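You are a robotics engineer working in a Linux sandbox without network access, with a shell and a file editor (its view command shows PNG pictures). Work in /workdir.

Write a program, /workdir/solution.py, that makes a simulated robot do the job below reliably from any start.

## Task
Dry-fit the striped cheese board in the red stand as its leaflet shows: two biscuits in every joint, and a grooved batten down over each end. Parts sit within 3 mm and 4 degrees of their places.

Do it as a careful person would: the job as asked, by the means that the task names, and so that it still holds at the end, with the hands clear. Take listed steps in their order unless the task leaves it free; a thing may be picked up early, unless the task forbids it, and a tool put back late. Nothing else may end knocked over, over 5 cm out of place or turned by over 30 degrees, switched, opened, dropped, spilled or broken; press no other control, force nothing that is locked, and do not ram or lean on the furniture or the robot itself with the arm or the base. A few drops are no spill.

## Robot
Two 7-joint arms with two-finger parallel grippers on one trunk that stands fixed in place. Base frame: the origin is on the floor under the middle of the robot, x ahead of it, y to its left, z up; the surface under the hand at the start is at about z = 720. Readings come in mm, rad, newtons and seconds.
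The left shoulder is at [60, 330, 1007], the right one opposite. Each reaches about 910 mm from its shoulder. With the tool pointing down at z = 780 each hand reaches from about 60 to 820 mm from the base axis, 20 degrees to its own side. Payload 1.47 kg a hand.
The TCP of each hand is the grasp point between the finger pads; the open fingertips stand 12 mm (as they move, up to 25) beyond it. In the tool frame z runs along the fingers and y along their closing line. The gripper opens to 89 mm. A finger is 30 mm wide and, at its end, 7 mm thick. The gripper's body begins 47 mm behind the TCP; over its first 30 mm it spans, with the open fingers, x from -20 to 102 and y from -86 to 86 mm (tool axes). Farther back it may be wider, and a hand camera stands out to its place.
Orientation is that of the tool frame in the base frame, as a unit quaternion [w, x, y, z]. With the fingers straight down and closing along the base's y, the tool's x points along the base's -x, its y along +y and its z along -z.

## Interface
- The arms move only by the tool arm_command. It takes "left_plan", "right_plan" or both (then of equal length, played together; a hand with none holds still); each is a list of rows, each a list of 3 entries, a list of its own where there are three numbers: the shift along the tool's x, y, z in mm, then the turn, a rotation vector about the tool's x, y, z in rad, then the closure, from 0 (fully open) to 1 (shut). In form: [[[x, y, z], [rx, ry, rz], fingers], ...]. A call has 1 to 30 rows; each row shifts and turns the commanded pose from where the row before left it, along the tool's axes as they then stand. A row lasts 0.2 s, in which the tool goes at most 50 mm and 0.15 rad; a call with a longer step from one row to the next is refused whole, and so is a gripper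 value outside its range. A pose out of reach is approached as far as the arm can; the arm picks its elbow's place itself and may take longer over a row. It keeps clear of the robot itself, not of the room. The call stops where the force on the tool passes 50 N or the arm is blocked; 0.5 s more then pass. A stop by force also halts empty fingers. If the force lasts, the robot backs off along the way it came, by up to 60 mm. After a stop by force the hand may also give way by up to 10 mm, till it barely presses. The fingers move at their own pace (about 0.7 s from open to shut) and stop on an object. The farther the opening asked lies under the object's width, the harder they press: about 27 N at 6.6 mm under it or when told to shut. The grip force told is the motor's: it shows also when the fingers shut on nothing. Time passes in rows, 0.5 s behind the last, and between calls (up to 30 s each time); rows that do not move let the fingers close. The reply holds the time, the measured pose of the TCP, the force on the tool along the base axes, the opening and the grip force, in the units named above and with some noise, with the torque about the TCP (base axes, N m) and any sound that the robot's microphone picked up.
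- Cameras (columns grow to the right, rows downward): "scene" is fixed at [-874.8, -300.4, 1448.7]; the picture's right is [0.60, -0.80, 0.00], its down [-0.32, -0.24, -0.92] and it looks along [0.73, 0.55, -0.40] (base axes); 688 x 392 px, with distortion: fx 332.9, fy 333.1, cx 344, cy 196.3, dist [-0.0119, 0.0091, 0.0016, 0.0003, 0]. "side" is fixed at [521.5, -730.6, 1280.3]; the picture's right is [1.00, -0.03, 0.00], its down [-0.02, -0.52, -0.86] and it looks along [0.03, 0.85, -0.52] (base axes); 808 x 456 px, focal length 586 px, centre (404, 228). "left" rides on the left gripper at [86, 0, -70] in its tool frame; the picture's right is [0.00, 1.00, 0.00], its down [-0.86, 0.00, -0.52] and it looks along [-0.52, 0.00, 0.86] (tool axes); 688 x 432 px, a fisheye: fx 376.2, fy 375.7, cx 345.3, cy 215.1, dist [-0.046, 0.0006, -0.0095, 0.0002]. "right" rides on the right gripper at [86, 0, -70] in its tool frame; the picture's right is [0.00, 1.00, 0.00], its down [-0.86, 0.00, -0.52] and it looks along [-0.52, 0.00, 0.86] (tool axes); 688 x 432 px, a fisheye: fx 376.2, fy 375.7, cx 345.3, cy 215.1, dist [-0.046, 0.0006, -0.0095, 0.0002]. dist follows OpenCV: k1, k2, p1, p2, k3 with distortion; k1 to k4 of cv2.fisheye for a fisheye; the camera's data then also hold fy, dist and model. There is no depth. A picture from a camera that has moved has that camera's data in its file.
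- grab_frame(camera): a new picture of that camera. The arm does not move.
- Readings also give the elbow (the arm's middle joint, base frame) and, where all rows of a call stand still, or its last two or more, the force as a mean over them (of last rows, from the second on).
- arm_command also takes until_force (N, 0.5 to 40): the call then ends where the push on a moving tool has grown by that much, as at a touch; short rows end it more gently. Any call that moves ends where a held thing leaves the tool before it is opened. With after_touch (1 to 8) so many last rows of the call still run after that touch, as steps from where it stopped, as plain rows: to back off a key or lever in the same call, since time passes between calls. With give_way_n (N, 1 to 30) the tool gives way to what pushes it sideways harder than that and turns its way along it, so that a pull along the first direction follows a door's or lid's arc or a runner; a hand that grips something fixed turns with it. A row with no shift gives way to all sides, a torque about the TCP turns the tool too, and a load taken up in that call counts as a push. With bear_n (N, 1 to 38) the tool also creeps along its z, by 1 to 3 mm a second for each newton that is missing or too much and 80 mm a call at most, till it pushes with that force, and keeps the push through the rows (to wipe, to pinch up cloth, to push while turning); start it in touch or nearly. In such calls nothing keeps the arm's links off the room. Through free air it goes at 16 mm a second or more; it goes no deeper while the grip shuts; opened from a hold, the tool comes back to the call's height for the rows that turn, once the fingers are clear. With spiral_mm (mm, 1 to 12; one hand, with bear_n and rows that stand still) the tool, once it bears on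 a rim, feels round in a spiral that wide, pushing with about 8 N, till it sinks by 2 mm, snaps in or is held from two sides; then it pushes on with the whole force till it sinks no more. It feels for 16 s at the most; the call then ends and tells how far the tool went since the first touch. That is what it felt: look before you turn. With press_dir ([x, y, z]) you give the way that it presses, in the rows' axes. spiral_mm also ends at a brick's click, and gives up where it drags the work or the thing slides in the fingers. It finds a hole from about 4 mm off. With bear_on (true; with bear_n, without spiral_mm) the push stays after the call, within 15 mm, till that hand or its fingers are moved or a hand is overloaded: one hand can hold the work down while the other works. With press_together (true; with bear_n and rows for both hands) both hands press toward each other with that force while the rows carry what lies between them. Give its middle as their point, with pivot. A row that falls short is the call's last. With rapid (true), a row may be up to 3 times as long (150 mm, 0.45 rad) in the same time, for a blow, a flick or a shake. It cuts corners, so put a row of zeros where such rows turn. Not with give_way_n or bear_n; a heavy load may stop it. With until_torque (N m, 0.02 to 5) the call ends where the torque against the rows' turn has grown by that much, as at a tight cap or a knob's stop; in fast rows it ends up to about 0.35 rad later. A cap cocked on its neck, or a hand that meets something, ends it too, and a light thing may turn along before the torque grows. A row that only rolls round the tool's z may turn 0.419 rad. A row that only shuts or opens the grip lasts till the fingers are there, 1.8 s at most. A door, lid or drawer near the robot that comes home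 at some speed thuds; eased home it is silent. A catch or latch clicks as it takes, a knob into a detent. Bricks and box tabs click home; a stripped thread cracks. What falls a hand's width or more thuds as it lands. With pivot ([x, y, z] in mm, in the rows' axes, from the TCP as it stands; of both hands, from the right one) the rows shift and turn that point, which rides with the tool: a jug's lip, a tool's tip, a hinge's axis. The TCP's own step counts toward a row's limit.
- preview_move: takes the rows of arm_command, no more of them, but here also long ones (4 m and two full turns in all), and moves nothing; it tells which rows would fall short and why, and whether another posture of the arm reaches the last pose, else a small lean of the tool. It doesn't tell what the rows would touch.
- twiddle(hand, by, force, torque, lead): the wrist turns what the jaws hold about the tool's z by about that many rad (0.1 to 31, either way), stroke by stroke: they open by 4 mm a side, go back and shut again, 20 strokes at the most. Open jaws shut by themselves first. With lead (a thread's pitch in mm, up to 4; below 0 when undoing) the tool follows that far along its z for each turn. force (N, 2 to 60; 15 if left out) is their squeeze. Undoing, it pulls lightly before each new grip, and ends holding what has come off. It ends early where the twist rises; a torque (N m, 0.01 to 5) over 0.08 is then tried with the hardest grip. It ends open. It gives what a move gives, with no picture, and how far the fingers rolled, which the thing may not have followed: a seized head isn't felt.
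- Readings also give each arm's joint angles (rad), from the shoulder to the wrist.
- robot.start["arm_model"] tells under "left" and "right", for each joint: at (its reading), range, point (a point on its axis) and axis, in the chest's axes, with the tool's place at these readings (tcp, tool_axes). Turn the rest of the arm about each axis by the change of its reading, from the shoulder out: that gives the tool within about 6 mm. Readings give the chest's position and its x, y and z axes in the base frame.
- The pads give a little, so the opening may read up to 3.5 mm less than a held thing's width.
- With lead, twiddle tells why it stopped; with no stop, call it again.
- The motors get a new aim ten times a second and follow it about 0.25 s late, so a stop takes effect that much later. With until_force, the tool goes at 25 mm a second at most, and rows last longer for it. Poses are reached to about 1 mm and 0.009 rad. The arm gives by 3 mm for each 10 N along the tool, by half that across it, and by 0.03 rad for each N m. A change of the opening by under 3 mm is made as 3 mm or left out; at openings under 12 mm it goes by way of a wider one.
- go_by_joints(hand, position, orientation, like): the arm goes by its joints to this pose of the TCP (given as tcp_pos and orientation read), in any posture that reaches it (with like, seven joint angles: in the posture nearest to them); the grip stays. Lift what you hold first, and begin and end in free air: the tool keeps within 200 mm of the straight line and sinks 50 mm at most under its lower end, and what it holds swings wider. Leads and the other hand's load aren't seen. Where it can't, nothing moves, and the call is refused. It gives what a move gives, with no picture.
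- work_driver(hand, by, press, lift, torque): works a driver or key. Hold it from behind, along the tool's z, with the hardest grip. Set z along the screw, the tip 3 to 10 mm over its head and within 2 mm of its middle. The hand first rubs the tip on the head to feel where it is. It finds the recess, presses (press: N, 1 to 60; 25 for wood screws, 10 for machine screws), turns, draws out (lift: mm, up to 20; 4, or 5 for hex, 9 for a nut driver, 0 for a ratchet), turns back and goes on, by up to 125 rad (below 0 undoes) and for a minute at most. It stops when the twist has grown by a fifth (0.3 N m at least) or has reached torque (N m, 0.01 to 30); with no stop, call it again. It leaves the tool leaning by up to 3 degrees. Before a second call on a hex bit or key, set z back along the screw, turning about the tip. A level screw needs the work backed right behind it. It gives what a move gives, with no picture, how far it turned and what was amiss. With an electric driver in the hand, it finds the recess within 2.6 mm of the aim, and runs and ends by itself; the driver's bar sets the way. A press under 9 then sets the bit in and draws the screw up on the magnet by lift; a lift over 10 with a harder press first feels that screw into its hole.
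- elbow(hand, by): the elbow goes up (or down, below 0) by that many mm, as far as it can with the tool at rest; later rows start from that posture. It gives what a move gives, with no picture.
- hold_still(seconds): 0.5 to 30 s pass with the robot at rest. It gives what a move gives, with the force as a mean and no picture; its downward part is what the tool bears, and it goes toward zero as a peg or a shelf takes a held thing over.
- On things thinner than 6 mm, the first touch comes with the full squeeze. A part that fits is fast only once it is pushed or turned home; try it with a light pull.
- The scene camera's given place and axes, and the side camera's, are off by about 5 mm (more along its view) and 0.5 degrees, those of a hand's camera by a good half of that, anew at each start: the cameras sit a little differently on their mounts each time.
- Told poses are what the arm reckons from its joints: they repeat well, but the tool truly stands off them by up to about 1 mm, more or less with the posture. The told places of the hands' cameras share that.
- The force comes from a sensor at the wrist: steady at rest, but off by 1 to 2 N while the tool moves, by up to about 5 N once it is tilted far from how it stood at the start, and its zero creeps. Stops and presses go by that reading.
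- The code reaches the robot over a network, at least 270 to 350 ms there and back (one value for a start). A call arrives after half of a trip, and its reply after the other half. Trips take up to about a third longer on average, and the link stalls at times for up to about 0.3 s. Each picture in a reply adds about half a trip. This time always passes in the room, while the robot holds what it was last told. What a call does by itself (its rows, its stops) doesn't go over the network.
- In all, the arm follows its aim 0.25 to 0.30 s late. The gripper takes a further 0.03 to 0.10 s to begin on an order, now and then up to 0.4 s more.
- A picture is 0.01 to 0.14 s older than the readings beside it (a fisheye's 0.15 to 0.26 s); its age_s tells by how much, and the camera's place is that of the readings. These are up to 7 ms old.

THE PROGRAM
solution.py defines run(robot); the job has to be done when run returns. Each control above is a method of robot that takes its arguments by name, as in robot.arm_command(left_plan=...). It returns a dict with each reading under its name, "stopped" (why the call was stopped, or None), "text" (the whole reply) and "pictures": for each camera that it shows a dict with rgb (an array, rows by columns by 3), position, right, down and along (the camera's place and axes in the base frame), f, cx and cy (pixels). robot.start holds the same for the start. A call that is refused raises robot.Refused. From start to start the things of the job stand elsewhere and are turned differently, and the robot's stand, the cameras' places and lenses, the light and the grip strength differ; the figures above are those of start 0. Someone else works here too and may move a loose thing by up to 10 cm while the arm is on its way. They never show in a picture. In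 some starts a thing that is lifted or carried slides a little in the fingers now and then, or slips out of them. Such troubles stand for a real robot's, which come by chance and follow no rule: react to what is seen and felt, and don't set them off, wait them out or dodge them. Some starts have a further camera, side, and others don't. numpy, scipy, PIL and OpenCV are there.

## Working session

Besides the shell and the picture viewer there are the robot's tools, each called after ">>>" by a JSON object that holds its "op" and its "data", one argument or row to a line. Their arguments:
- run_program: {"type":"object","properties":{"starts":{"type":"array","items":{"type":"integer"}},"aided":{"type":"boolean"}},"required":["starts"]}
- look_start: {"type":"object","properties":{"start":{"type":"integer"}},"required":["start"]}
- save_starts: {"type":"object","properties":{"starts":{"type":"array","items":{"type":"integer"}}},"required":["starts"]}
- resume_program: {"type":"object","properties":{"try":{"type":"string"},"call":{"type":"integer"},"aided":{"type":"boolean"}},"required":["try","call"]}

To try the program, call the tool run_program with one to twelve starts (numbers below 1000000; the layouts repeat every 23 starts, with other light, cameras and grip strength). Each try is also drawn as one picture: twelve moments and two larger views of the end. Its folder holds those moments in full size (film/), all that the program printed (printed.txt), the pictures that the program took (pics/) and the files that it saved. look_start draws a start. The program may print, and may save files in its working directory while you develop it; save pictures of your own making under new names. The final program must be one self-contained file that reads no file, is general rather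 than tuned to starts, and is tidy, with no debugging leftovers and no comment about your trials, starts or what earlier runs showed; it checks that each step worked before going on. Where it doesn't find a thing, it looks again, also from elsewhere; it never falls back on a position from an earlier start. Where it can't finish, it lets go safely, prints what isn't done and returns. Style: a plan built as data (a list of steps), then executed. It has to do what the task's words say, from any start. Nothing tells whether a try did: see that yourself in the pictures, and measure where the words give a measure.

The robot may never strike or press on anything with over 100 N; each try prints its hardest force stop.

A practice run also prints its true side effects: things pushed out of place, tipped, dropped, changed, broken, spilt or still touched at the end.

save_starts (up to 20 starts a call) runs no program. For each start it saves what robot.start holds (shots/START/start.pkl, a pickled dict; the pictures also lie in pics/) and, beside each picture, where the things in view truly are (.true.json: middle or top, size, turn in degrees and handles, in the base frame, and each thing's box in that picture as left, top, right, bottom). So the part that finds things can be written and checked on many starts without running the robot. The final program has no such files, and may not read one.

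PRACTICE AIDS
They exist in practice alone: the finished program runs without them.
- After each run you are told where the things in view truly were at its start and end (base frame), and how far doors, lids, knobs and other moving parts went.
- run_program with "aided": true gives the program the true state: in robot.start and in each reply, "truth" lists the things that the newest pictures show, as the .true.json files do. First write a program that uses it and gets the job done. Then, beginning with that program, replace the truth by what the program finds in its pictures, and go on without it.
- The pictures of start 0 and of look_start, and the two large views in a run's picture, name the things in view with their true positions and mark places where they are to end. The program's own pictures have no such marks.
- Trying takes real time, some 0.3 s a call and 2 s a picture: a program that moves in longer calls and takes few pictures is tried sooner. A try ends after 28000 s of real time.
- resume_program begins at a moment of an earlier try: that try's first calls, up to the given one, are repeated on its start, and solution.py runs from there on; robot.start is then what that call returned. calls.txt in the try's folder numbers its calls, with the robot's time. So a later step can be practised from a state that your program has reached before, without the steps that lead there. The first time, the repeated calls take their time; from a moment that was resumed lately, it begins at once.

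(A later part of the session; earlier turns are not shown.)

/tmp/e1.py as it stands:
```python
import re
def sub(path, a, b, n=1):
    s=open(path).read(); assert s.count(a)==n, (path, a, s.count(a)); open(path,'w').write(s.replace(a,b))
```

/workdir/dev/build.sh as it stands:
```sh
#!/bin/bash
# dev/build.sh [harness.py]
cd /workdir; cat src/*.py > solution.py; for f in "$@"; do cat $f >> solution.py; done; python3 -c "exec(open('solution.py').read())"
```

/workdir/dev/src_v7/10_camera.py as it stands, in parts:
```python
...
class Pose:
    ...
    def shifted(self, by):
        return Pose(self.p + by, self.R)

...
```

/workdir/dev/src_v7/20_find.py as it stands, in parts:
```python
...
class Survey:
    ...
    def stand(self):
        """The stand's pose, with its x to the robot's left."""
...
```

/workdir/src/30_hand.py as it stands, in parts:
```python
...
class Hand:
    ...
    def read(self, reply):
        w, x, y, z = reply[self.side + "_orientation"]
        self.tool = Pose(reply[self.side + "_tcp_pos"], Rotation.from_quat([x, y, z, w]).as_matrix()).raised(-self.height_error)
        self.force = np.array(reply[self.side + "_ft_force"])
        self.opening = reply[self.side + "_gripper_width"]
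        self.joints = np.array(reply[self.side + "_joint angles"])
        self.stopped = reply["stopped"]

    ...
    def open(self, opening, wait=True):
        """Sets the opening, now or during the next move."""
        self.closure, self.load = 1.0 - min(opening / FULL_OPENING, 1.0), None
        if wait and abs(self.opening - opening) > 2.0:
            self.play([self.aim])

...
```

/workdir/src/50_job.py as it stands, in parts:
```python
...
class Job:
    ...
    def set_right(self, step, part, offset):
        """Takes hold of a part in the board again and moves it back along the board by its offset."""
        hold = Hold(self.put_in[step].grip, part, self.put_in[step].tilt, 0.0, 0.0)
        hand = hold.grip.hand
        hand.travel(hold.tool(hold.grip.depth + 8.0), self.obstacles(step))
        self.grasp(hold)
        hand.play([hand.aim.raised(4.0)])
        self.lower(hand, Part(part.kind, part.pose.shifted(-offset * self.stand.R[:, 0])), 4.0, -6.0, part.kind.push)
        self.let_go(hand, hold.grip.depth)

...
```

```bash
cd /workdir; cat src/00_head.py src/16_parts.py src/28_arm.py src/30_hand.py
```

```text
"""Dry-fits the striped cheese board in the red stand. Lengths are in mm, angles in rad unless named in degrees."""

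import contextlib
import copy
import functools
import itertools
import math
from collections import Counter
from dataclasses import dataclass, replace

import cv2
import numpy as np
from scipy.ndimage import binary_dilation, distance_transform_edt, gaussian_filter1d, label, map_coordinates, minimum_filter1d
from scipy.optimize import least_squares
from scipy.spatial.transform import Rotation

UP = np.array([0.0, 0.0, 1.0])

# The kit. A part's own axes start in its middle and run, as it sits in the board, along the board, across it and up.
# A batten's x points out of its groove.
BENCH_Z = 720.0
STAND = np.array([260.0, 70.0, 20.0])
POCKET = np.array([236.0, 20.0, 12.0])
STAVE = np.array([180.0, 18.0, 34.0])
TONGUE = np.array([8.0, 5.0])
SLOT_OFFSET = 48.0
BISCUIT = np.array([56.0, 4.0, 23.0])
BISCUIT_RACKED_Z = BENCH_Z + 17.3
RACK = np.array([158.0, 158.0, 11.0])
BATTEN = np.array([26.0, 18.0, 170.0])
GROOVE = np.array([10.2, 10.0])  # at the ends, where it flares
LIP_CHAMFER = 1.3
BATTEN_PLAY = 0.7
BATTEN_RACKED_Z = BENCH_Z + 91.0
HOLDER = np.array([154.0, 50.0, 26.0])
HOLDER_Z = BENCH_Z + HOLDER[2]

# ---------------------------------------------------------------- the parts and the leaflet

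@dataclass(eq=False)
class Kind:
    """A kind of part and how it is handled."""
    name: str
    wood: str
    shape: Shape
    symmetries: tuple  # the axes about which a half turn leaves it the same
    leans: tuple  # of the tool toward its far end, in degrees, best first
    spots: tuple  # for the fingertips, best first: how far along it and how far down its sides
    slack_axis: int  # about which it may be tilted a little as it goes in
    travel: float  # how far it goes down into its joint
    push: float  # the force that seats it, in N

    @property
    def outline(self):
        """Its shape without what tells its sides apart."""
        return BATTEN_OUTLINE if self.shape is BATTEN_SHAPE else self.shape


def stave_kind(name, wood, symmetries):
    spots = tuple((along, 19.0) for along in (0, -15, 15, -30, 30, -45))
    return Kind(name, wood, STAVE_SHAPE, symmetries, (38, 44, 50, 56, 30), spots, 0, POCKET[2], 8.0)


BOTTOM_STAVE = stave_kind("slotted walnut stave", "walnut", (2,))
TOP_STAVE = stave_kind("plain walnut stave", "walnut", (2,))
MAPLE_STAVE = stave_kind("maple stave", "maple", (0, 1, 2))
CHERRY_STAVE = stave_kind("cherry stave", "cherry", (0, 1, 2))
OVAL_BISCUIT = Kind("biscuit", "beech", BISCUIT_SHAPE, (0, 1, 2), (40, 46, 52, 58, 32, 24), ((3, 9.0),),
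                    0, BISCUIT[2] / 2, 4.0)
GROOVED_BATTEN = Kind("batten", "oak", BATTEN_SHAPE, (0,), (42, 36, 48, 54, 30, 60, 68), ((-2, 48), (-2, 60), (-2, 72)),
                      2, BATTEN[2], 8.0)


@dataclass(eq=False)
class Part:
    kind: Kind
    pose: Pose
    free: bool = False  # not in a rack, holder or joint
    fallen: bool = False  # not upright

    @property
    def box(self):
        return self.kind.shape.box(self.pose)

    @property
    def floor(self):
        """The height from which it is in sight."""
        return 2.0 + (BENCH_Z if self.free else HOLDER_Z if self.kind is GROOVED_BATTEN else BENCH_Z + RACK[2] - 1.0)

    def carried(self, frame):
        return Part(self.kind, frame * self.pose)

    def twins(self, axis):
        """Its pose, and that after a half turn about this axis if it would look the same then."""
        return [self.pose, *[self.pose.half_turned(axis)] * (axis in self.kind.symmetries)]


@dataclass(eq=False)
class Step:
    """One step of the leaflet: a part, at its place in the stand's axes."""
    name: str
    part: Part


def leaflet_steps():
    steps, floor = [], STAND[2] / 2 - POCKET[2]
    for level, kind in enumerate((BOTTOM_STAVE, MAPLE_STAVE, CHERRY_STAVE, MAPLE_STAVE, TOP_STAVE)):
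        joint = floor + level * STAVE[2]
        for end, way in (("left", 1), ("right", -1)) if level else ():
            steps.append(Step(f"{end} biscuit of joint {level}", Part(OVAL_BISCUIT, Pose([way * SLOT_OFFSET, 0, joint]))))
        steps.append(Step(f"stave {level + 1}, the {kind.name}", Part(kind, Pose([0, 0, joint + STAVE[2] / 2]))))
    batten = Pose([-(STAVE[0] + BATTEN[0]) / 2 - BATTEN_PLAY, 0, floor + BATTEN[2] / 2])
    for end, yaw in (("right", 0.0), ("left", math.pi)):
        steps.append(Step(f"{end} batten", Part(GROOVED_BATTEN, Pose(R=turn(UP * yaw)) * batten)))
    return steps


# ---------------------------------------------------------------- the arm's joints

SHOULDER = np.array([60.0, 330.0, 1007.0])
WRIST_BEHIND, WRIST_OFFSET = 247.0, 76.0
EASY_STRETCH, MOST_STRETCH = 625.0, 643.0  # from the shoulder to the wrist joint; the arm is straight at 650


class Arm:
    """A model of the arm that foresees which posture a move of the tool leads to."""

    def __init__(self, start, side):
        model, chest = start["arm_model"][side], Pose(start["chest position"], np.transpose(start["chest axes"]))
        self.at, self.limits = np.array(model["at"]), np.array(model["range"])
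        self.points, self.axes = chest.to_base(model["point"]), np.array(model["axis"]) @ chest.R.T
        self.tool = chest * Pose(model["tcp"], np.transpose(model["tool_axes"]))

    def place(self, joints):
        """The tool's pose, and a point on each joint's axis and its direction."""
        frame, points, axes = Pose(), [], []
        for point, axis, R in zip(self.points, self.axes, turn(self.axes * (joints - self.at)[:, None])):
            points.append(frame.to_base(point))
            axes.append(frame.R @ axis)
            frame = frame * Pose(point - R @ point, R)
        return frame * self.tool, np.array(points), np.array(axes)

    def follow(self, joints, poses):
        """The posture in which the least joint motion through the poses ends; None if it gets cramped on the way."""
        for goal in poses:
            for _ in range(12):
                tool, points, axes = self.place(joints)
                error = np.concatenate([goal.p - tool.p, 300.0 * turn_between(tool.R, goal.R)])
                if np.linalg.norm(error) < 2.0:
                    break
                jacobian = np.vstack([np.cross(axes, tool.p - points).T, 300.0 * axes.T])
                step = jacobian.T @ np.linalg.solve(jacobian @ jacobian.T + 25.0 * np.eye(6), error)
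                joints = joints + step / max(1.0, np.abs(step).max() / 0.2)
            else:
                return None
            elbow_low = points[3, 2] < (points[0, 2] + points[5, 2]) / 2 + 20.0
            if elbow_low or np.any(np.abs(joints - self.limits.mean(1)) > np.ptp(self.limits, axis=1) / 2 - 0.15):
                return None
        return joints


# ---------------------------------------------------------------- moving a hand

FINGERS_DOWN = np.diag([1.0, -1.0, -1.0])
ROW_SHIFT, ROW_TURN, MOST_ROWS = 42.0, 0.14, 30
WIDE_BERTH, RUN_UP, CARRY_HEIGHT = 15.0, 45.0, 90.0
REST_POSTURE = np.array([-0.1, 0.0, -0.1, 2.02, 0.0, 0.89, -0.2])  # the upper arm stands upright
FRESH_POSTURES = np.array([[-0.1, -0.3, -0.1, 2.15, 0.0, 0.89, -0.2], [0.7, -0.4, -0.9, 2.15, -0.3, 0.9, 0.0],
                           [-0.9, -0.4, 0.7, 2.15, 0.3, 0.9, -0.4]])  # elbow up, out and in


class Mishap(Exception):
    """Something went otherwise than planned; the step may be tried again."""


def orientation(azimuth, pitch, lean):
    """Fingers down and the camera toward the azimuth; then pitched sideways, and leant to point under the camera."""
    return Rotation.from_euler("ZXY", [azimuth, pitch, -lean]).as_matrix() @ FINGERS_DOWN


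def stance_of(tool, azimuth_near):
    """A tool pose as position, azimuth, pitch and lean."""
    azimuth, pitch, lean = Rotation.from_matrix(tool.R @ FINGERS_DOWN).as_euler("ZXY")
    return np.array([*tool.p, azimuth_near + math.remainder(azimuth - azimuth_near, math.tau), pitch, -lean])


def backed_off(tool, by=RUN_UP):
    return tool * Pose([0, 0, -by])


def between_pads(pose):
    """A pose in tool axes, centred and squared as the closing fingers leave it."""
    across = pose.R[:, np.abs(pose.R[1]).argmax()]
    return Pose(pose.p * [1, 0, 1], turn(np.cross(across * np.sign(across[1]), [0, 1, 0])) @ pose.R)


class Hull:
    """Points over the gripper, at one opening or several, and its load, in tool axes, each with the room that it needs."""

    def __init__(self, openings, load=None):
        groups = [(BODY, 22.0, 6.0), ([load.box] if load else [], 8.0, 1.0)]
        for fingers in map(finger_boxes, np.atleast_1d(openings)):
            groups += [(fingers[:6], 6.0, 1.5), (fingers[6:], 14.0, 4.0)]
        clouds = [(box.points(spacing), room) for boxes, spacing, room in groups for box in boxes]
        self.points = np.concatenate([points for points, _ in clouds])
        self.room = np.concatenate([np.full(len(points), room) for points, room in clouds])


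class Hand:
    """One arm with its gripper and camera."""

    def __init__(self, robot, side):
        self.robot, self.side = robot, side
        self.mirror = 1.0 if side == "left" else -1.0
        self.shoulder = SHOULDER * [1, self.mirror, 1]
        self.arm, self.mount, self.bench = Arm(robot.start, side), NOMINAL_MOUNT, None
        self.rest = self.arm.place(REST_POSTURE)[0]
        self.closure, self.load, self.grip_width, self.origin = 0.0, None, 0.0, None
        self.height_error = 0.0  # of the readings
        self.read(robot.start)
        self.aim = self.tool
        self.azimuth = stance_of(self.tool, self.mirror * self.joints[6])[3]

    def read(self, reply):
        w, x, y, z = reply[self.side + "_orientation"]
        self.tool = Pose(reply[self.side + "_tcp_pos"], Rotation.from_quat([x, y, z, w]).as_matrix()).raised(-self.height_error)
        self.force = np.array(reply[self.side + "_ft_force"])
        self.opening = reply[self.side + "_gripper_width"]
        self.joints = np.array(reply[self.side + "_joint angles"])
        self.stopped = reply["stopped"]

    def allow_for(self, height_error):
        self.height_error += height_error
        self.tool, self.aim = self.tool.raised(-height_error), self.aim.raised(-height_error)

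    # Room and reach

    def stretch(self, tool):
        wrist = tool.to_local(self.shoulder) + [0, 0, WRIST_BEHIND]
        return math.hypot(math.hypot(wrist[0], wrist[1]) - WRIST_OFFSET, wrist[2])

    def within_reach(self, tool):
        """The pose, drawn in toward the shoulder as far as it has to be."""
        while self.stretch(tool) > MOST_STRETCH:
            inward = (self.shoulder - tool.to_base([0, 0, -WRIST_BEHIND])) * [1, 1, 0.2]
            tool = tool.shifted(2.0 * inward / np.linalg.norm(inward))
        return tool

    def clearance(self, tool, hull, obstacles):
        """The least room to spare between the bench or an obstacle and the gripper, its load or the forearm."""
        wrist = tool.to_base([0, 0, -WRIST_BEHIND])
        points = np.concatenate([tool.to_base(hull.points), wrist + np.outer([0.1, 0.2, 0.3], self.shoulder - wrist)])
        room = np.concatenate([hull.room, [55.0] * 3])
        least = min(WIDE_BERTH, np.min(points[:, 2] - room) - BENCH_Z)
        for box in obstacles:
            near = np.abs(points - box.pose.p).max(1) < np.linalg.norm(box.half) + room + WIDE_BERTH
            if near.any():
                least = min(least, np.min(box.distance(points[near]) - room[near]))
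        return least

    def hull(self):
        """The gripper as it travels. Nothing may get between empty fingers, which may still be opening."""
        widest = max(self.opening, (1.0 - self.closure) * FULL_OPENING)
        return Hull(self.opening if self.load else np.arange(widest, -1.0, -44.0), self.load)

    def boxes(self):
        """The gripper and its load as obstacles for the other hand."""
        return [box.carried(self.tool) for box in BODY + finger_boxes(self.opening) + ([self.load.box] if self.load else [])]

    # Moves

    def play(self, poses, step=ROW_SHIFT, **options):
        """Takes the tool through the poses. A pose given twice makes it stand still for a row."""
        rows = []
        for pose in poses:
            start, spin = self.aim, Rotation.from_matrix(self.aim.R.T @ pose.R).as_rotvec()
            count = max(1, math.ceil(max(np.linalg.norm(pose.p - start.p) / step, np.linalg.norm(spin) / ROW_TURN)))
            for k in range(1, count + 1):
                rows.append([self.aim.to_local(self.aim.p + (pose.p - start.p) / count).tolist(),
                             (spin / count).tolist(), self.closure])
                self.aim = Pose(start.p + (pose.p - start.p) * k / count, start.R @ turn(spin * k / count))
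            self.azimuth = stance_of(pose, self.azimuth)[3]
        for first in range(0, len(rows), MOST_ROWS):
            self.read(self.robot.arm_command(**{self.side + "_plan": rows[first:first + MOST_ROWS]}, **options))
            if self.stopped:
                break
        if self.stopped or self.miss(self.aim) > 5.0:
            self.aim = self.tool
        self.check_load()

    def miss(self, goal):
        """How far the fingers, or the ends of a stave in them, are from where they should be."""
        return np.linalg.norm(goal.p - self.tool.p) + 60.0 * np.linalg.norm(turn_between(goal.R, self.tool.R))

    def check_load(self):
        if self.load and self.closure == 1.0 and self.opening < 0.5 * self.grip_width:
            name, self.load = self.load.kind.name, None
            raise Mishap(f"the {name} has left the {self.side} hand")

    def routes(self, start, end):
        """Ways between two stances, two poses to a row: straight, or up, across and down at growing heights."""
        ways = [[start, end]]
        for lift in (0, 30, 60, 100, 150, 210):
            height = max(start[2], end[2]) + lift
            ways.append([start, *[np.where(np.arange(6) == 2, height, s) for s in (start, end)], end])
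        for way in ways:
            legs = []
            for a, b in zip(way, way[1:]):
                rows = max(np.linalg.norm(b[:3] - a[:3]) / ROW_SHIFT, np.linalg.norm(b[3:] - a[3:]) / ROW_TURN)
                if rows > 1e-3:
                    stances = np.linspace(a, b, 2 * math.ceil(rows * 1.02) + 1)[1:]
                    legs.append([self.within_reach(Pose(s[:3], orientation(*s[3:]))) for s in stances])
            yield legs

    def way(self, start, azimuth, goal, obstacles):
        """The rows of the lowest way between two poses that gives the obstacles a wide berth."""
        hull = self.hull()
        ends = [(end.p, self.clearance(end, hull, obstacles)) for end in (start, goal)]
        best, best_spare = None, -np.inf
        for legs in self.routes(stance_of(start, azimuth), stance_of(goal, -0.4 * self.mirror)):
            spare = 0.0
            for pose in itertools.chain(*legs):
                wanted = min(WIDE_BERTH, *[room + 0.3 * np.linalg.norm(pose.p - p) for p, room in ends]) - 1.0
                room = self.clearance(pose, hull, obstacles)
                spare = min(spare, room - wanted if room > min(0.0, ends[0][1] - 0.5) else -np.inf)
                if spare <= best_spare:
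                    break
            if spare > best_spare:
                best, best_spare = legs, spare
            if spare == 0.0:
                break
        if best is None:
            raise Mishap(f"the {self.side} hand has no clear way")
        return [pose for leg in best for pose in (*leg[1::2], leg[-1])] + [goal]

    def straight(self, *poses):
        """The poses on the straight way from each of these to the next."""
        stances = [stance_of(pose, -0.4 * self.mirror) for pose in poses]
        return [pose for ends in zip(stances, stances[1:]) for leg in next(self.routes(*ends)) for pose in leg]

    def ease(self, joints, *legs):
        """For each leg of poses that the arm gets through uncramped: whether it would get back to rest from there, too."""
        ease = []
        for poses in legs:
            joints = self.arm.follow(joints, poses)
            if joints is None:
                break
            at_rest = self.arm.follow(joints, self.straight(poses[-1], self.rest))
            ease.append(at_rest is not None and at_rest[5] > 0)
        return ease

    def can_take(self, tool, load, obstacles):
        """Whether the hand can bring a load to this pose with ease and with room all round."""
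        if self.stretch(tool) > EASY_STRETCH or self.clearance(tool, Hull(STAVE[2], load), obstacles) < WIDE_BERTH:
            return False
        return self.ease(FRESH_POSTURES[0], self.straight(self.rest, tool)) == [True]

    def travel(self, goal, obstacles, then=(), carry=None):
        """Goes to a pose, from which it can then go through further ones, and carry a load on to a last one. Where
        the arm would get cramped, it first takes a fresh posture."""
        goal = self.within_reach(goal)
        way, fresh = self.way(self.aim, self.azimuth, goal, obstacles), None
        onward = []
        if carry:
            height = max(then[-1].p[2], carry.p[2]) + CARRY_HEIGHT
            onward.append(self.straight(then[-1], *[end.raised(height - end.p[2]) for end in (then[-1], carry)], carry))
        best = self.ease(self.joints, [*way, *then], *onward)
        for posture in FRESH_POSTURES:
            if best < [True] * (1 + len(onward)):
                ease = self.ease(posture, [*self.way(self.arm.place(posture)[0], 0.0, goal, obstacles), *then], *onward)
                best, fresh = (ease, posture) if ease > best else (best, fresh)
        if fresh is not None:
            self.take_posture(fresh, obstacles)
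            way = self.way(self.aim, self.azimuth, goal, obstacles)
        self.play(way)
        if self.miss(goal) > 6.0:
            raise Mishap(f"the {self.side} hand did not arrive ({self.stopped or 'out of reach'})")

    def retire(self, obstacles):
        """Goes to its rest. Where it is hemmed in, it first backs out."""
        try:
            way = self.way(self.aim, self.azimuth, self.rest, obstacles)
        except Mishap:
            self.play([self.within_reach(backed_off(self.aim))], 12.0)
            way = self.way(self.aim, self.azimuth, self.rest, obstacles)
        self.play(way)

    def take_posture(self, joints, obstacles):
        """Unwinds the arm, by way of its rest. If the robot finds no way from there, the arm stays as it is."""
        self.retire(obstacles)
        tool = self.arm.place(joints)[0]
        x, y, z, w = Rotation.from_matrix(tool.R).as_quat().tolist()
        with contextlib.suppress(self.robot.Refused):
            self.read(self.robot.elbow(hand=self.side, by=100.0))
            self.read(self.robot.go_by_joints(hand=self.side, position=tool.raised(self.height_error).p.tolist(),
                                              orientation=[w, x, y, z], like=joints.tolist()))
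            self.aim = tool if self.miss(tool) < 5.0 else self.tool
        self.check_load()

    def settle(self, goal, away, tolerance=0.7):
        """Goes to a nearby pose closely. Tiny moves stall in the joints, so each correction backs away first."""
        self.play([goal] * 3)
        for _ in range(2):
            if self.miss(goal) > tolerance:
                self.aim = self.tool
                self.play([goal.shifted(away * 10.0), goal, goal, goal])

    def feel(self, goal, force, step=4.0):
        """Goes to a pose slowly, and stops at a touch."""
        self.play([goal], step, until_force=force)
        return bool(self.stopped)

    def open(self, opening, wait=True):
        """Sets the opening, now or during the next move."""
        self.closure, self.load = 1.0 - min(opening / FULL_OPENING, 1.0), None
        if wait and abs(self.opening - opening) > 2.0:
            self.play([self.aim])

    def shut(self, part, width):
        """Grips a part, given in the base frame, across this width."""
        self.closure = 1.0
        self.play([self.aim])
        if not -3.5 < self.opening - width < 2.0 or self.opening < 1.5:
            raise Mishap(f"the {self.side} hand did not get the {part.kind.name} (opening {self.opening:.1f})")
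        self.load, self.grip_width = Part(part.kind, between_pads(self.tool.inverse() * part.pose)), width

    def held(self):
        return self.load.carried(self.tool)

    # Pictures

    def look_from(self, tool, obstacles, then=(), carry=None):
        """A view from this tool pose, or from as far above it as there is room."""
        hull = self.hull()
        poses = (self.within_reach(tool.raised(height)) for height in range(0, 100, 8))
        self.travel(next((pose for pose in poses if self.clearance(pose, hull, obstacles) > 3.0), tool), obstacles, then, carry)
        return self.view()

    def picture(self):
        return self.robot.grab_frame(camera=self.side)["pictures"][self.side]

    def view(self, picture=None, tool=None):
        """A new view, or that of a picture taken earlier from this tool pose."""
        picture, tool = picture or self.picture(), tool or self.tool
        fingers = [box.grown(0.7).carried(tool) for box in finger_boxes(self.opening)]
        return View(picture, tool * self.mount, self.bench).behind(fingers)
```

```bash
cd /workdir; cat src/40_plan.py; cat dev/all.sh dev/cov.sh; cat dev/t45.py
```

```text
# ---------------------------------------------------------------- choosing grips

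SIDES = [Pose(R=np.round(R)) for R in Rotation.create_group("O").as_matrix()]
BODY_POINTS = np.concatenate([box.points(10.0) for box in BODY[:3]])
FINGER_ROOM = 6.0  # between each open finger and the part
LIFT = 35.0
TIPPED = (0, 8, -8, 15, -15, 22, -22)  # degrees by which the fingers may tip a stave on the bench as they shut
EASED = (0, 1, -1, 2, -2, 3, -3, 4, -4)  # degrees by which a part may be tilted on its way into a joint


@dataclass(eq=False)
class Grip:
    hand: Hand
    tool: Pose  # in the part's axes
    width: float  # 0 for a push with shut fingers
    depth: float
    cost: float


@dataclass(eq=False)
class Hold:
    """A grip on a part in one pose, which may be tilted from its resting pose for the arm to reach it."""
    grip: Grip
    part: Part
    tilt: float
    lift: float
    cost: float

    def tool(self, height=0.0):
        tool = tilted(self.part, self.tilt) * self.grip.tool
        return tool.shifted(way_up(self.part, tool) * height)

    @property
    def opening(self):
        tipping = self.part.free * STAVE[2] * abs(math.sin(math.radians(self.tilt)))
        return self.grip.width and self.grip.width + 2 * FINGER_ROOM + tipping

    def is_clear(self, obstacles):
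        hull = Hull(self.opening)
        return all(self.grip.hand.clearance(self.tool(height), hull, obstacles) >= 0
                   for height in np.linspace(0, self.lift, 4))


def tilted(part, degrees):
    """A part's pose when it is tilted about the edge by which it rests or enters its joint."""
    if not degrees:
        return part.pose
    half, angle = part.kind.shape.half, math.radians(degrees)
    pivot, R = np.array([half[0] - 4.0, 0, -half[2]]), turn(np.eye(3)[part.kind.slack_axis] * angle)
    return part.pose * Pose(pivot - R @ pivot + UP * half[1] * abs(math.sin(angle)), R)


def way_up(part, tool):
    """The direction in which a part is lifted: along the finger pads, unless something guides it."""
    return unit(UP - tool.R[2, 1] * tool.R[:, 1]) if part.free else UP


def body_is_clear(half, tool):
    """Whether the gripper's body keeps off the part that it grips."""
    return Box(Pose(), half).distance(tool.to_base(BODY_POINTS)).min() > 5.0


def side_grips(hands, kind, side, leans, spots):
    """Grips from the side that is the z of this frame, with the camera toward its x."""
    half = np.abs(side.R.T) @ kind.shape.half
    for (i, lean), (j, (along, depth)) in itertools.product(enumerate(np.radians(leans)), enumerate(spots)):
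        R = orientation(0, 0, lean)
        tips = np.array([along, 0, half[2] - depth + FINGER_WIDTH / 2 * abs(math.sin(lean))])
        tool = Pose(tips - FINGER_REACH * R[:, 2], R)
        _, down, ahead = (tool * NOMINAL_MOUNT).to_local(half * [1, 0, 1])
        if body_is_clear(half, tool):
            cost = i + j + 4.0 * (abs(down) > 0.58 * ahead)
            yield from (Grip(hand, side * tool, 2 * half[1], depth, cost) for hand in hands)


def fitting_grips(hands, kind):
    """The grips with which a part can go into the board."""
    return [grip for twin in Part(kind, Pose()).twins(2) for grip in side_grips(hands, kind, twin, kind.leans, kind.spots)]


def carrying_grips(hands, part):
    """Grips from above on a part as it rests."""
    grips = []
    for side in SIDES:
        half = np.abs(side.R.T) @ part.kind.shape.half
        if (part.pose * side).R[2, 2] > 0.7 and half[1] < 20.0:
            spots = [(-share * half[0], min(19.0, 2 * half[2] - 2.0)) for share in ((0, 0.35, 0.7) if half[0] > 50 else (0,))]
            grips += side_grips(hands, part.kind, side, (25, 12, 38, 0), spots)
    return grips


def rescue_grips(hands, part):
    """Grips from above on a part that lies anyhow. A leaning tool takes it with the lower corners of its pads."""
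    half, upward, grips = part.kind.shape.half, part.pose.R[2], []
    length = half * (half > 50)
    for across in (*np.eye(3), *-np.eye(3)):
        width, slope = 2 * abs(across @ half), across @ upward
        if width > 60 or abs(slope) > 0.6:
            continue
        up = unit(upward - slope * across)
        shares = (0, 0.35, -0.35, 0.65, -0.65, 0.85, -0.85) if length.any() else (0,)
        for share, degrees, below in itertools.product(shares, (0, 5, -5, 15, -15, 30, -30, 45, -45, 58, -58), (6.0, 0.0)):
            lean = math.radians(degrees)
            R = np.column_stack([np.cross(across, up), across, up]) @ orientation(0, 0, lean)
            inset = min(6.0, (below / 2 + 1.2) / abs(math.sin(lean))) if degrees else FINGER_WIDTH / 2
            beyond = (below - inset * abs(math.sin(lean))) / math.cos(lean)
            tool = Pose(share * length, R) * Pose([np.sign(lean) * (FINGER_WIDTH / 2 - inset), 0, beyond - finger_reach(width)])
            if body_is_clear(half, tool):
                cost = abs(degrees) / (30.0 if below else 8.0) + 2.0 * abs(share) + 2.0 * (below == 0)
                grips += [Grip(hand, tool, width, below, cost) for hand in hands]
    return grips


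def holds(grips, parts, tilts, lift):
    """The ways in which these grips reach a part in one of these poses, straight up from it too; cheapest first."""
    found = []
    for part, tilt in itertools.product(parts, tilts):
        pose = tilted(part, tilt)
        for grip in grips:
            hand, tool = grip.hand, pose * grip.tool
            if tool.R[2, 2] < -0.3:
                stretch = max(hand.stretch(tool), hand.stretch(tool.shifted(way_up(part, tool) * lift)))
                if stretch <= MOST_STRETCH:
                    twist = abs(math.remainder(tool.yaw + 0.8 * hand.mirror, math.tau))
                    across = -hand.mirror * tool.p[1] / 200.0
                    strain = max(0.0, stretch - EASY_STRETCH) / 5.0 + max(0.0, twist - 1.0) + max(0.0, across)
                    found.append(Hold(grip, part, tilt, lift, strain + abs(tilt) * (0.25 if part.free else 3.0)))
    return sorted(found, key=lambda hold: hold.cost)


def taking_holds(grips, part):
    on_edge = part.kind.slack_axis == 0 and not part.fallen
    return holds(grips, [part], (TIPPED if part.free else EASED) if on_edge else (0,), LIFT)


def fitting_holds(grips, place):
    return holds(grips, [Part(place.kind, pose) for pose in place.twins(2)], EASED, place.kind.travel + 6.0)


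@dataclass
class Transfer:
    take: Hold
    put: Hold

    @property
    def cost(self):
        return self.take.grip.cost + self.take.cost + self.put.cost


def cheapest_transfer(takes, puts, obstacles):
    """The cheapest pair of holds with the same grip that both keep clear."""
    by_grip, clear = {}, functools.cache(lambda hold: hold.is_clear(obstacles))
    for put in puts:
        by_grip.setdefault(put.grip, []).append(put)
    transfers = [Transfer(take, put) for take in takes for put in by_grip.get(take.grip, ())]
    return next((t for t in sorted(transfers, key=lambda t: t.cost) if clear(t.take) and clear(t.put)), None)


def plan_fitting(hands, part, place, obstacles):
    """How one hand brings a part from where it is to its place in the board, if any can."""
    grips = fitting_grips(hands, part.kind)
    return cheapest_transfer(taking_holds(grips, part), fitting_holds(grips, place), obstacles)


class Room:
    """How far each place on the bare bench is from anything else."""

    def __init__(self, bare, obstacles):
        free = bare & ~np.any([box.distance(PlanView.grid(box.pose.p[2])) < 0 for box in obstacles], axis=0)
        self.map = distance_transform_edt(free) * PlanView.PITCH

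    @staticmethod
    def look_up(image, points):
        return map_coordinates(image, ((points[..., :2] - PlanView.place(0, 0)) / PlanView.PITCH).T, order=0, mode="nearest")

    def round(self, outlines):
        """The least room round each outline of points."""
        return self.look_up(self.map, outlines).min(0)

    def detour(self):
        """How far each place is from the front of the bench between the hands, going round whatever stands on it."""
        straight = np.linalg.norm(PlanView.grid(0.0)[..., :2] - MEETING_POINTS[0][:2], axis=-1)
        reached, detour = straight < 60.0, straight / 3.0
        for _ in range(80):
            reached = binary_dilation(reached, iterations=4, mask=self.map > 10.0)
            detour += 4 * PlanView.PITCH * ~reached
        return detour

    def hardship(self, outline):
        """How hard a part with this outline is to get."""
        return self.look_up(self.detour, outline).mean() / 6.0 - 0.7 * min(self.round(outline), 60.0)

    def spots(self, part):
        """Places where a part could stand, or a fallen one lie, each with the room round it."""
        rest = laid_level(part.kind.shape, Pose(R=part.pose.R if part.fallen else None), BENCH_Z)
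        outline = part.kind.shape.box(rest).points(20.0)
        nudges = np.array(list(itertools.product(range(0, 40, 10), range(0, 50, 10), [0])))
        for yaw, *corner in itertools.product(np.radians(range(0, 360, 30)), range(500, 680, 40), range(-300, 450, 50), [0]):
            rooms = self.round((corner + nudges)[:, None] + outline @ turn(UP * yaw).T)
            if rooms.max() > 16.0:
                yield Part(part.kind, Pose.level(corner + nudges[rooms.argmax()], yaw) * rest, True, part.fallen), rooms.max()


def best_grips(candidates, obstacles, count=3):
    """A few cheap, clear holds for each hand and way round."""
    groups = {}
    for hold in sorted(candidates, key=lambda hold: hold.grip.cost + hold.cost):
        group = groups.setdefault((hold.grip.hand, *np.sign(np.round(hold.grip.tool.R[:, 1]))), {})
        if len(group) < count and hold.grip not in group and hold.is_clear(obstacles):
            group[hold.grip] = hold
    return [hold for group in groups.values() for hold in group.values()]


def plan_setting_aside(takes, place, spots, hands, obstacles, later_obstacles):
    """How a part gets to one of these spots on the bench, from where it can later go to its place."""
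    fits = best_grips(fitting_holds(fitting_grips(hands, place.kind), place), later_obstacles)
    options = []
    for spot, room in spots:
        downs = [Transfer(take, put) for take in takes for put in holds([take.grip], [spot], (0,), LIFT)]
        ups = [Transfer(take, fit) for fit in fits for take in holds([fit.grip], [spot], (0,), LIFT)]
        if downs and ups:
            down, up = min(downs, key=lambda t: t.cost), min(ups, key=lambda t: t.cost)
            options.append((down.cost + up.cost + max(0.0, 60.0 - room) / 8.0, down, up))
    return next((down for _, down, up in sorted(options, key=lambda option: option[0])
                 if down.put.is_clear(obstacles) and up.take.is_clear(later_obstacles)), None)


def plan_laying_out(takes, spots, obstacles):
    """How a fallen part gets to a roomy spot between the hands."""
    transfers = [(take.grip.cost + take.cost + put.cost + abs(spot.pose.p[1]) / 40.0 + max(0.0, 70.0 - room) / 6.0, Transfer(take, put))
                 for spot, room in spots for take in takes for put in holds([take.grip], [spot], (0,), LIFT)]
    return next((transfer for _, transfer in sorted(transfers, key=lambda t: t[0]) if transfer.put.is_clear(obstacles)), None)


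def drag_shifts(part, along, room, obstacles):
    """The shifts that bring a fallen part more into the open when it is pressed this far along its length, each with
    what it gains. An end can only be pulled, and the rest then trails."""
    half = part.kind.shape.half
    length = part.pose.R @ (half * (half > 50))
    spine = part.pose.p + np.outer(np.linspace(along - 0.4 * along, along, 3) if along else np.linspace(-0.9, 0.9, 7), length)
    gaps = [min(box.distance(spine).min(), np.median(half)) - 1.5 for box in obstacles]
    for yaw in 2 * ALL_YAWS[::2]:
        way = np.array([math.cos(yaw), math.sin(yaw), 0])
        for shift in np.outer(np.arange(6.0, 200.0, 6.0), way) if along * (way @ length) > -20.0 else ():
            if any(box.distance(spine + shift).min() < gap for box, gap in zip(obstacles, gaps)) or spine[:, 0].min() + shift[0] < 520:
                break
            gain = room.hardship(spine) - room.hardship(spine + shift) - np.linalg.norm(shift) / 15.0
            if gain > 0 and np.linalg.norm(shift) > 20:
                yield gain, shift


def pressing_holds(hands, part, along, obstacles):
    """How a corner of the shut fingers can be set on a fallen part, this far along its length."""
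    half, grips = part.kind.shape.half, []
    top = part.pose.to_base(along * half * (half > 50)) + UP * np.min(half / (np.abs(part.pose.R[2]) + 1e-9))
    for azimuth, lean in itertools.product(2 * ALL_YAWS[::4], np.radians([20, 35, 50, 62])):
        tool = Pose(top, orientation(azimuth, 0, lean)) * Pose([FINGER_WIDTH / 2, 0, -FINGER_REACH])
        grips += [Grip(hand, part.pose.inverse() * tool, 0.0, 0.0, lean) for hand in hands]
    return best_grips(holds(grips, [part], (0,), LIFT), obstacles)


def plan_drag(hands, part, room, obstacles):
    """How shut fingers slide a fallen part straight to where it is easier to get: their hold and the shift."""
    options, hull = [], Hull(0.0)
    for along in (0, 0.85, -0.85) if part.kind.shape.half.max() > 50 else (0,):
        presses = sorted(pressing_holds(hands, part, along, obstacles), key=lambda press: press.cost + press.grip.cost)
        options += [(gain, presses, shift) for gain, shift in drag_shifts(part, along, room, obstacles) if presses]
    for _, presses, shift in sorted(options, key=lambda option: -option[0]):
        for press in presses:
            hand, tools = press.grip.hand, [press.tool().shifted(shift * share) for share in np.linspace(1, 0, 10)]
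            if hand.stretch(tools[0]) <= MOST_STRETCH and all(hand.clearance(tool, hull, obstacles) >= 0 for tool in tools):
                return press, shift
    return None


# ---------------------------------------------------------------- passing a part from hand to hand

MEETING_POINTS = [(580, 0, 790), (580, 0, 830), (560, 0, 880), (540, 0, 950), (520, 0, 1020)]
MEETING_TURNS = [(0, -25, 0), (0, -5, 0), (0, -45, 0), (0, -25, 30), (0, -25, -30)]  # degrees about x, y and z


@dataclass
class Handover:
    take: Hold  # of the giving hand
    meeting: Pose  # of the part
    grip: Grip  # of the other hand
    put: Hold  # with that grip, which may have the part upside down

    @property
    def offering(self):
        """The giving hand's tool pose."""
        return self.meeting * self.take.grip.tool


def can_meet(giving, taking):
    """Whether two grips on one part leave room for each other, coming and going."""
    if not -0.8 < giving.tool.R[:, 2] @ taking.tool.R[:, 2] < 0.45:
        return False
    hull = Hull(taking.width + 2 * FINGER_ROOM)
    boxes = [box.grown(8.0) for box in BODY] + finger_boxes(giving.width) + finger_boxes(giving.width + 2 * FINGER_ROOM)
    for giver, taker in ((0, 0), (0, RUN_UP / 2), (RUN_UP / 2, 0)):
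        points = backed_off(giving.tool, giver).to_local(backed_off(taking.tool, taker).to_base(hull.points))
        if any(np.any(box.distance(points) < hull.room + 2.0) for box in boxes):
            return False
    return True


def meeting_poses(giving, taking):
    """Poses of a part in which each hand comes from its own side, and the taking hand's camera looks down."""
    a, b = giving.tool.R[:, 2], taking.tool.R[:, 2]
    level = Rotation.align_vectors([-UP, [0, taking.hand.mirror, 0]], [a + b, a - b])[0]
    for point, degrees in itertools.product(MEETING_POINTS, MEETING_TURNS):
        R = (Rotation.from_euler("xyz", degrees, degrees=True) * level).as_matrix()
        if (R @ taking.tool.R @ NOMINAL_MOUNT.R)[2, 2] < -0.3:
            yield Pose(point - R @ (giving.tool.p + taking.tool.p) / 2, R)


def plan_handover(takes, place, hands, obstacles):
    """How a part gets from one of these holds into the other hand, in a grip with which that hand can fit it."""
    fits = best_grips(fitting_holds(fitting_grips(hands, place.kind), place), obstacles)
    pairs = [Transfer(take, fit) for take in takes for fit in fits if take.grip.hand is not fit.grip.hand]
    pairs.sort(key=lambda pair: pair.cost + pair.put.grip.cost)
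    for pair, twin in itertools.product(pairs, Part(place.kind, Pose()).twins(0)):
        grips = pair.take.grip, replace(pair.put.grip, tool=twin * pair.put.grip.tool)
        for meeting in meeting_poses(*grips) if can_meet(*grips) else ():
            if all(grip.hand.can_take(meeting * grip.tool, Part(place.kind, grip.tool.inverse()), obstacles) for grip in grips):
                return Handover(pair.take, meeting, grips[1], pair.put)
    return None


cd /workdir; (python3 dev/fake.py 0 1 2 3 4 5 6 7 8 9 10 11 > /tmp/a.txt 2>&1 &  python3 dev/fake.py 12 13 14 15 16 17 18 19 20 21 22 > /tmp/b.txt 2>&1; wait); cat /tmp/a.txt /tmp/b.txt | cut -c1-500
cd /workdir; (timeout 560 python3 dev/t45.py 1 40 t > /tmp/t.txt 2>&1 & (timeout 280 python3 dev/t45.py 1 40 s > /tmp/s.txt 2>&1; timeout 280 python3 dev/t45.py 1 60 b > /tmp/b.txt 2>&1); wait); for k in b s t; do echo $k; sed -E 's/.*://; s/\[[^]]*\]//g; s/ [0-9]+s//' /tmp/$k.txt | sort | uniq -c | tr '\n' ';' | tr -s ' '; echo; grep -v "^ok" /tmp/$k.txt | sed -E 's/\. +/ /g; s/ +/ /g' | cut -c1-130; done; cat /tmp/[bst].txt | sed -E 's/.* ([0-9]+)s$/\1/' | sort -n | tail -3 | tr '\n' ' '
# planning coverage for flat strays: t45.py seed count kindfilter
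__name__='x'
exec(open('/workdir/dev/t11.py').read())
rng=np.random.default_rng(int(sys.argv[1]))
def stage(n,i):
    j=mk(n)
    for k,step in enumerate(j.steps[:i+1]):
        parts=sorted([p for p in j.loose if p.kind is step.part.kind],key=lambda p:p.pose.p[0]*(1 if p.kind is GROOVED_BATTEN else -1)); j.loose.remove(parts[0])
        if k<i: j.put_in[step]=None; j.fitted[step]=step.part
    return j,parts[0]
def trail(part,D):
    q=D[0].tool().to_base([-15,0,FINGER_REACH]); q[2]=part.pose.p[2]; c=part.pose.p; a=np.linalg.norm(q-c)
    if a<20: return part.pose.shifted(D[1])
    u0=u=unit(q-c); L=a+35
    for k in range(20): r=q-u*L; q=q+D[1]/20; u=unit(q-r)
    return Pose(q-u*a,turn(UP*np.arctan2(np.cross(u0,u)[2],u0@u))@part.pose.R)
for _ in range(int(sys.argv[2])):
    n=rng.integers(23); i=rng.choice({'b':[1,2,4,5,7,8,10,11],'s':[0,3,6,9,12],'t':[13,14]}[sys.argv[3]]); j,src=stage(n,i); step=j.steps[i]; kind=step.part.kind; place=step.part.carried(j.stand)
    obs=j.obstacles()
    while 1:
        R=turn([0,0,rng.uniform(0,6.3)])@(turn([np.pi/2*rng.choice([1,-1]),0,0]) if kind is not GROOVED_BATTEN else turn([np.pi/2,0,0])@turn([0,0,np.pi/2*rng.integers(4)]))
        u=rng.uniform(); p=u*src.pose.p+(1-u)*place.pose.p+rng.normal(size=3)*50
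        part=Part(kind,laid_level(kind.shape,Pose(p,R),720),True,True)
        if kind is OVAL_BISCUIT:
            for b in (j.rack,STAND_SHAPE.box(j.stand)):
                if b.distance([*p[:2],b.pose.p[2]])<-8: part.pose=laid_level(kind.shape,part.pose,b.pose.p[2]+b.half[2])
        if 505<p[0]<860 and all(part.box.gap(o)>-0.01 for o in obs): break
    out='L%d s%d %s yaw%d up%d%s:'%(n,i,part.pose.p.round(),np.degrees(np.arctan2(*part.pose.R[1::-1,kind.shape.half.argmax()]))%180,np.abs(R[2]).argmax(),'+-'[int(R[2].sum()<0)]); t=time.time(); ok=0
    for _ in range(5):
        takes=best_grips(taking_holds(rescue_grips(j.hands,part),part),obs,8)
        if kind is GROOVED_BATTEN and any(plan_fitting(j.hands,Part(kind,q,True,True),place,obs) for q in part.twins(0)): out+=' F'; ok=1; break
        if plan_handover(takes,place,j.hands,obs+[part.box]): out+=' H'; ok=1; break
        room=Room(j.bare,obs)
        if T:=plan_laying_out(takes,room.spots(part),obs): part=T.put.part; out+=' L%s'%part.pose.p[:2].round()
        elif D:=plan_drag(j.hands,part,room,obs): part.pose=trail(part,D); out+=' D%s'%D[1][:2].round()
        else: out+=' takes%d'%len(takes); break
    print('ok ' if ok else 'BAD',out,'%.0fs'%(time.time()-t),flush=True)
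```

```bash
cd /workdir; python3 - <<'E'
exec(open('/tmp/e1.py').read())
sub('src/50_job.py','''        """Takes hold of a part in the board again and moves it back along the board by its offset."""''','''        """Takes hold of a part in the board again and moves it back along the board by most of its offset."""''')
sub('src/50_job.py','part.pose.shifted(-offset * self.stand.R[:, 0])','part.pose.shifted(-0.75 * offset * self.stand.R[:, 0])')
E
dev/build.sh; time bash dev/all.sh
```

```text
The board is dry-fitted.
0 t 506 cpu 8 Jr-0.1*left_biscuit_of_joint_ Jl-0.1 Jl-0.1 Jl-0.1 Pbat[570.   0.]-119
The board is dry-fitted.
1 t 479 cpu 7 Jr-0.1 Jl-0.1 Jl0.7 Jr-0.1 Pbat[570.   0.]-119
The board is dry-fitted.
2 t 502 cpu 7 Jl-0.1 Jr-0.1 Jr-0.1 Jl-0.1 Jl-0.1 Pbat[570.  40.]59
The board is dry-fitted.
3 t 502 cpu 8 Jr-0.1 Jr-0.1*left_biscuit_of_joint_ Jr-0.1 Jl0.7 Jr-0.1 Jr-0.1*left_batten Pbat[570.  20.]-119
The board is dry-fitted.
4 t 485 cpu 7 Jr-0.1 Jr-0.1 Pbat[570.  40.]59 Jl0.7
The board is dry-fitted.
5 t 484 cpu 7 Jr-0.1 Jl0.7 Pbat[570.  -0.]-119
The board is dry-fitted.
6 t 493 cpu 8 Jr-0.1 Jr-0.1 Jl-0.1 Pbat[570.   0.]-119
The board is dry-fitted.
7 t 483 cpu 7 Jr-0.1 Jl-0.1 Pbat[570.  40.]59
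The board is dry-fitted.
8 t 502 cpu 7 Jr-0.1 Jr-0.1 Jl-0.1 Jl-0.1 Pbat[570. -50.]-119
The board is dry-fitted.
9 t 477 cpu 7 Jr-0.1 Pbat[570.  -0.]-119
The board is dry-fitted.
10 t 503 cpu 8 Pche[600. -30.]60 Jr-0.1 Jr-0.1 Jl0.7 Pbat[570.  -0.]-119
The board is dry-fitted.
11 t 477 cpu 7 Jr-0.1 Jr-0.1*left_biscuit_of_joint_ Jr-0.1 Jr-0.1 Jr-0.1*left_batten Pbat[570.  -0.]-119
The board is dry-fitted.
12 t 488 cpu 8 Jr-0.1 Jl-0.1 Pbat[570.   0.]-119
The board is dry-fitted.
13 t 488 cpu 8 Jr-0.1 Jr-0.1*left_biscuit_of_joint_ Pbat[570.  -0.]-119
The board is dry-fitted.
14 t 494 cpu 7 Jr-0.1 Jr-0.1 Jl-0.1 Pbat[570.  -0.]-119
The board is dry-fitted.
15 t 476 cpu 7 Pche[530. 210.]90 Pbat[570.  30.]59
The board is dry-fitted.
16 t 488 cpu 7 Jr-0.1 Jr-0.1 Pbat[570.  40.]59 Jl0.7
The board is dry-fitted.
17 t 481 cpu 7 Jr-0.1*left_biscuit_of_joint_ Pbat[570.  10.]-119
The board is dry-fitted.
18 t 483 cpu 7 Jr-0.1 Pbat[570.  -0.]-119
The board is dry-fitted.
19 t 551 cpu 10 Jl-0.1*stave_2,_the_maple_sta Jr-0.1*right_biscuit_of_joint Jr-0.1 Jl-0.1*stave_4,_the_maple_sta Jl-0.1*stave_5,_the_plain_wal Pbat[610. -80.]89 Jr-0.1 Pbat[640.   0.]29 Jl-0.1*left_batten
The board is dry-fitted.
20 t 490 cpu 7 Jr-0.1*left_biscuit_of_joint_ Jl-0.1 Jl-0.1 Pbat[570.  10.]-119
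The board is dry-fitted.
21 t 505 cpu 8 Pche[610.  30.]60 Jl-0.1 Jr-0.1 Pbat[570.  -0.]-119
The board is dry-fitted.
22 t 502 cpu 8 Jl-0.1 Jl-0.1*stave_1,_the_slotted_w Jr-0.1 Jl-0.1 Jl-0.1 Pbat[570.   0.]-119
real	1m36.804s
user	3m5.404s
sys	0m2.000s
```

```bash
cd /workdir; bash dev/cov.sh
```

```text
b
 4 D H; 33 H; 20 L H; 3 takes0;
BAD L2 s11 [805 -14 722.] yaw102 up1-: takes0 1s
BAD L18 s7 [814 29 722.] yaw152 up1-: takes0 1s
BAD L14 s8 [795 -28 722.] yaw54 up1+: takes0 1s
s
 1 D D D H; 1 D D H; 2 D H; 35 H; 1 L H;
t
 1 D D D H; 1 D D D takes0; 2 D D H; 1 D D L H; 1 D D takes0; 2 D F; 1 D H; 2 D L H; 3 D takes0; 5 F; 10 H; 2 L F; 6 L H; 3 takes0;
BAD L16 s13 [779 38 733.] yaw91 up0+: takes0 1s
BAD L7 s14 [ 809 -122 733.] yaw141 up0-: takes0 1s
BAD L1 s14 [ 813 -112 729.] yaw97 up1+: D[ 7 -23.] D[ 4 36.] D[ -4 -36.] takes0 4s
BAD L4 s14 [814 -71 733.] yaw106 up0+: D[-18 31.] takes0 2s
BAD L21 s14 [796 -11 729.] yaw98 up1+: D[-24 0.] takes0 2s
BAD L6 s14 [797 -44 733.] yaw103 up0+: D[-24 0.] takes0 2s
BAD L22 s14 [ 812 -240 733.] yaw105 up0+: D[ 8 78.] D[-12 21.] takes0 4s
BAD L8 s13 [ 859 -294 733.] yaw91 up0-: takes0 1s
4 4 4 
```

```bash
cd /workdir; rm -rf dev/src_v8; cp -r src dev/src_v8; dev/build.sh dev/h.py
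```

```text
(no output)
```

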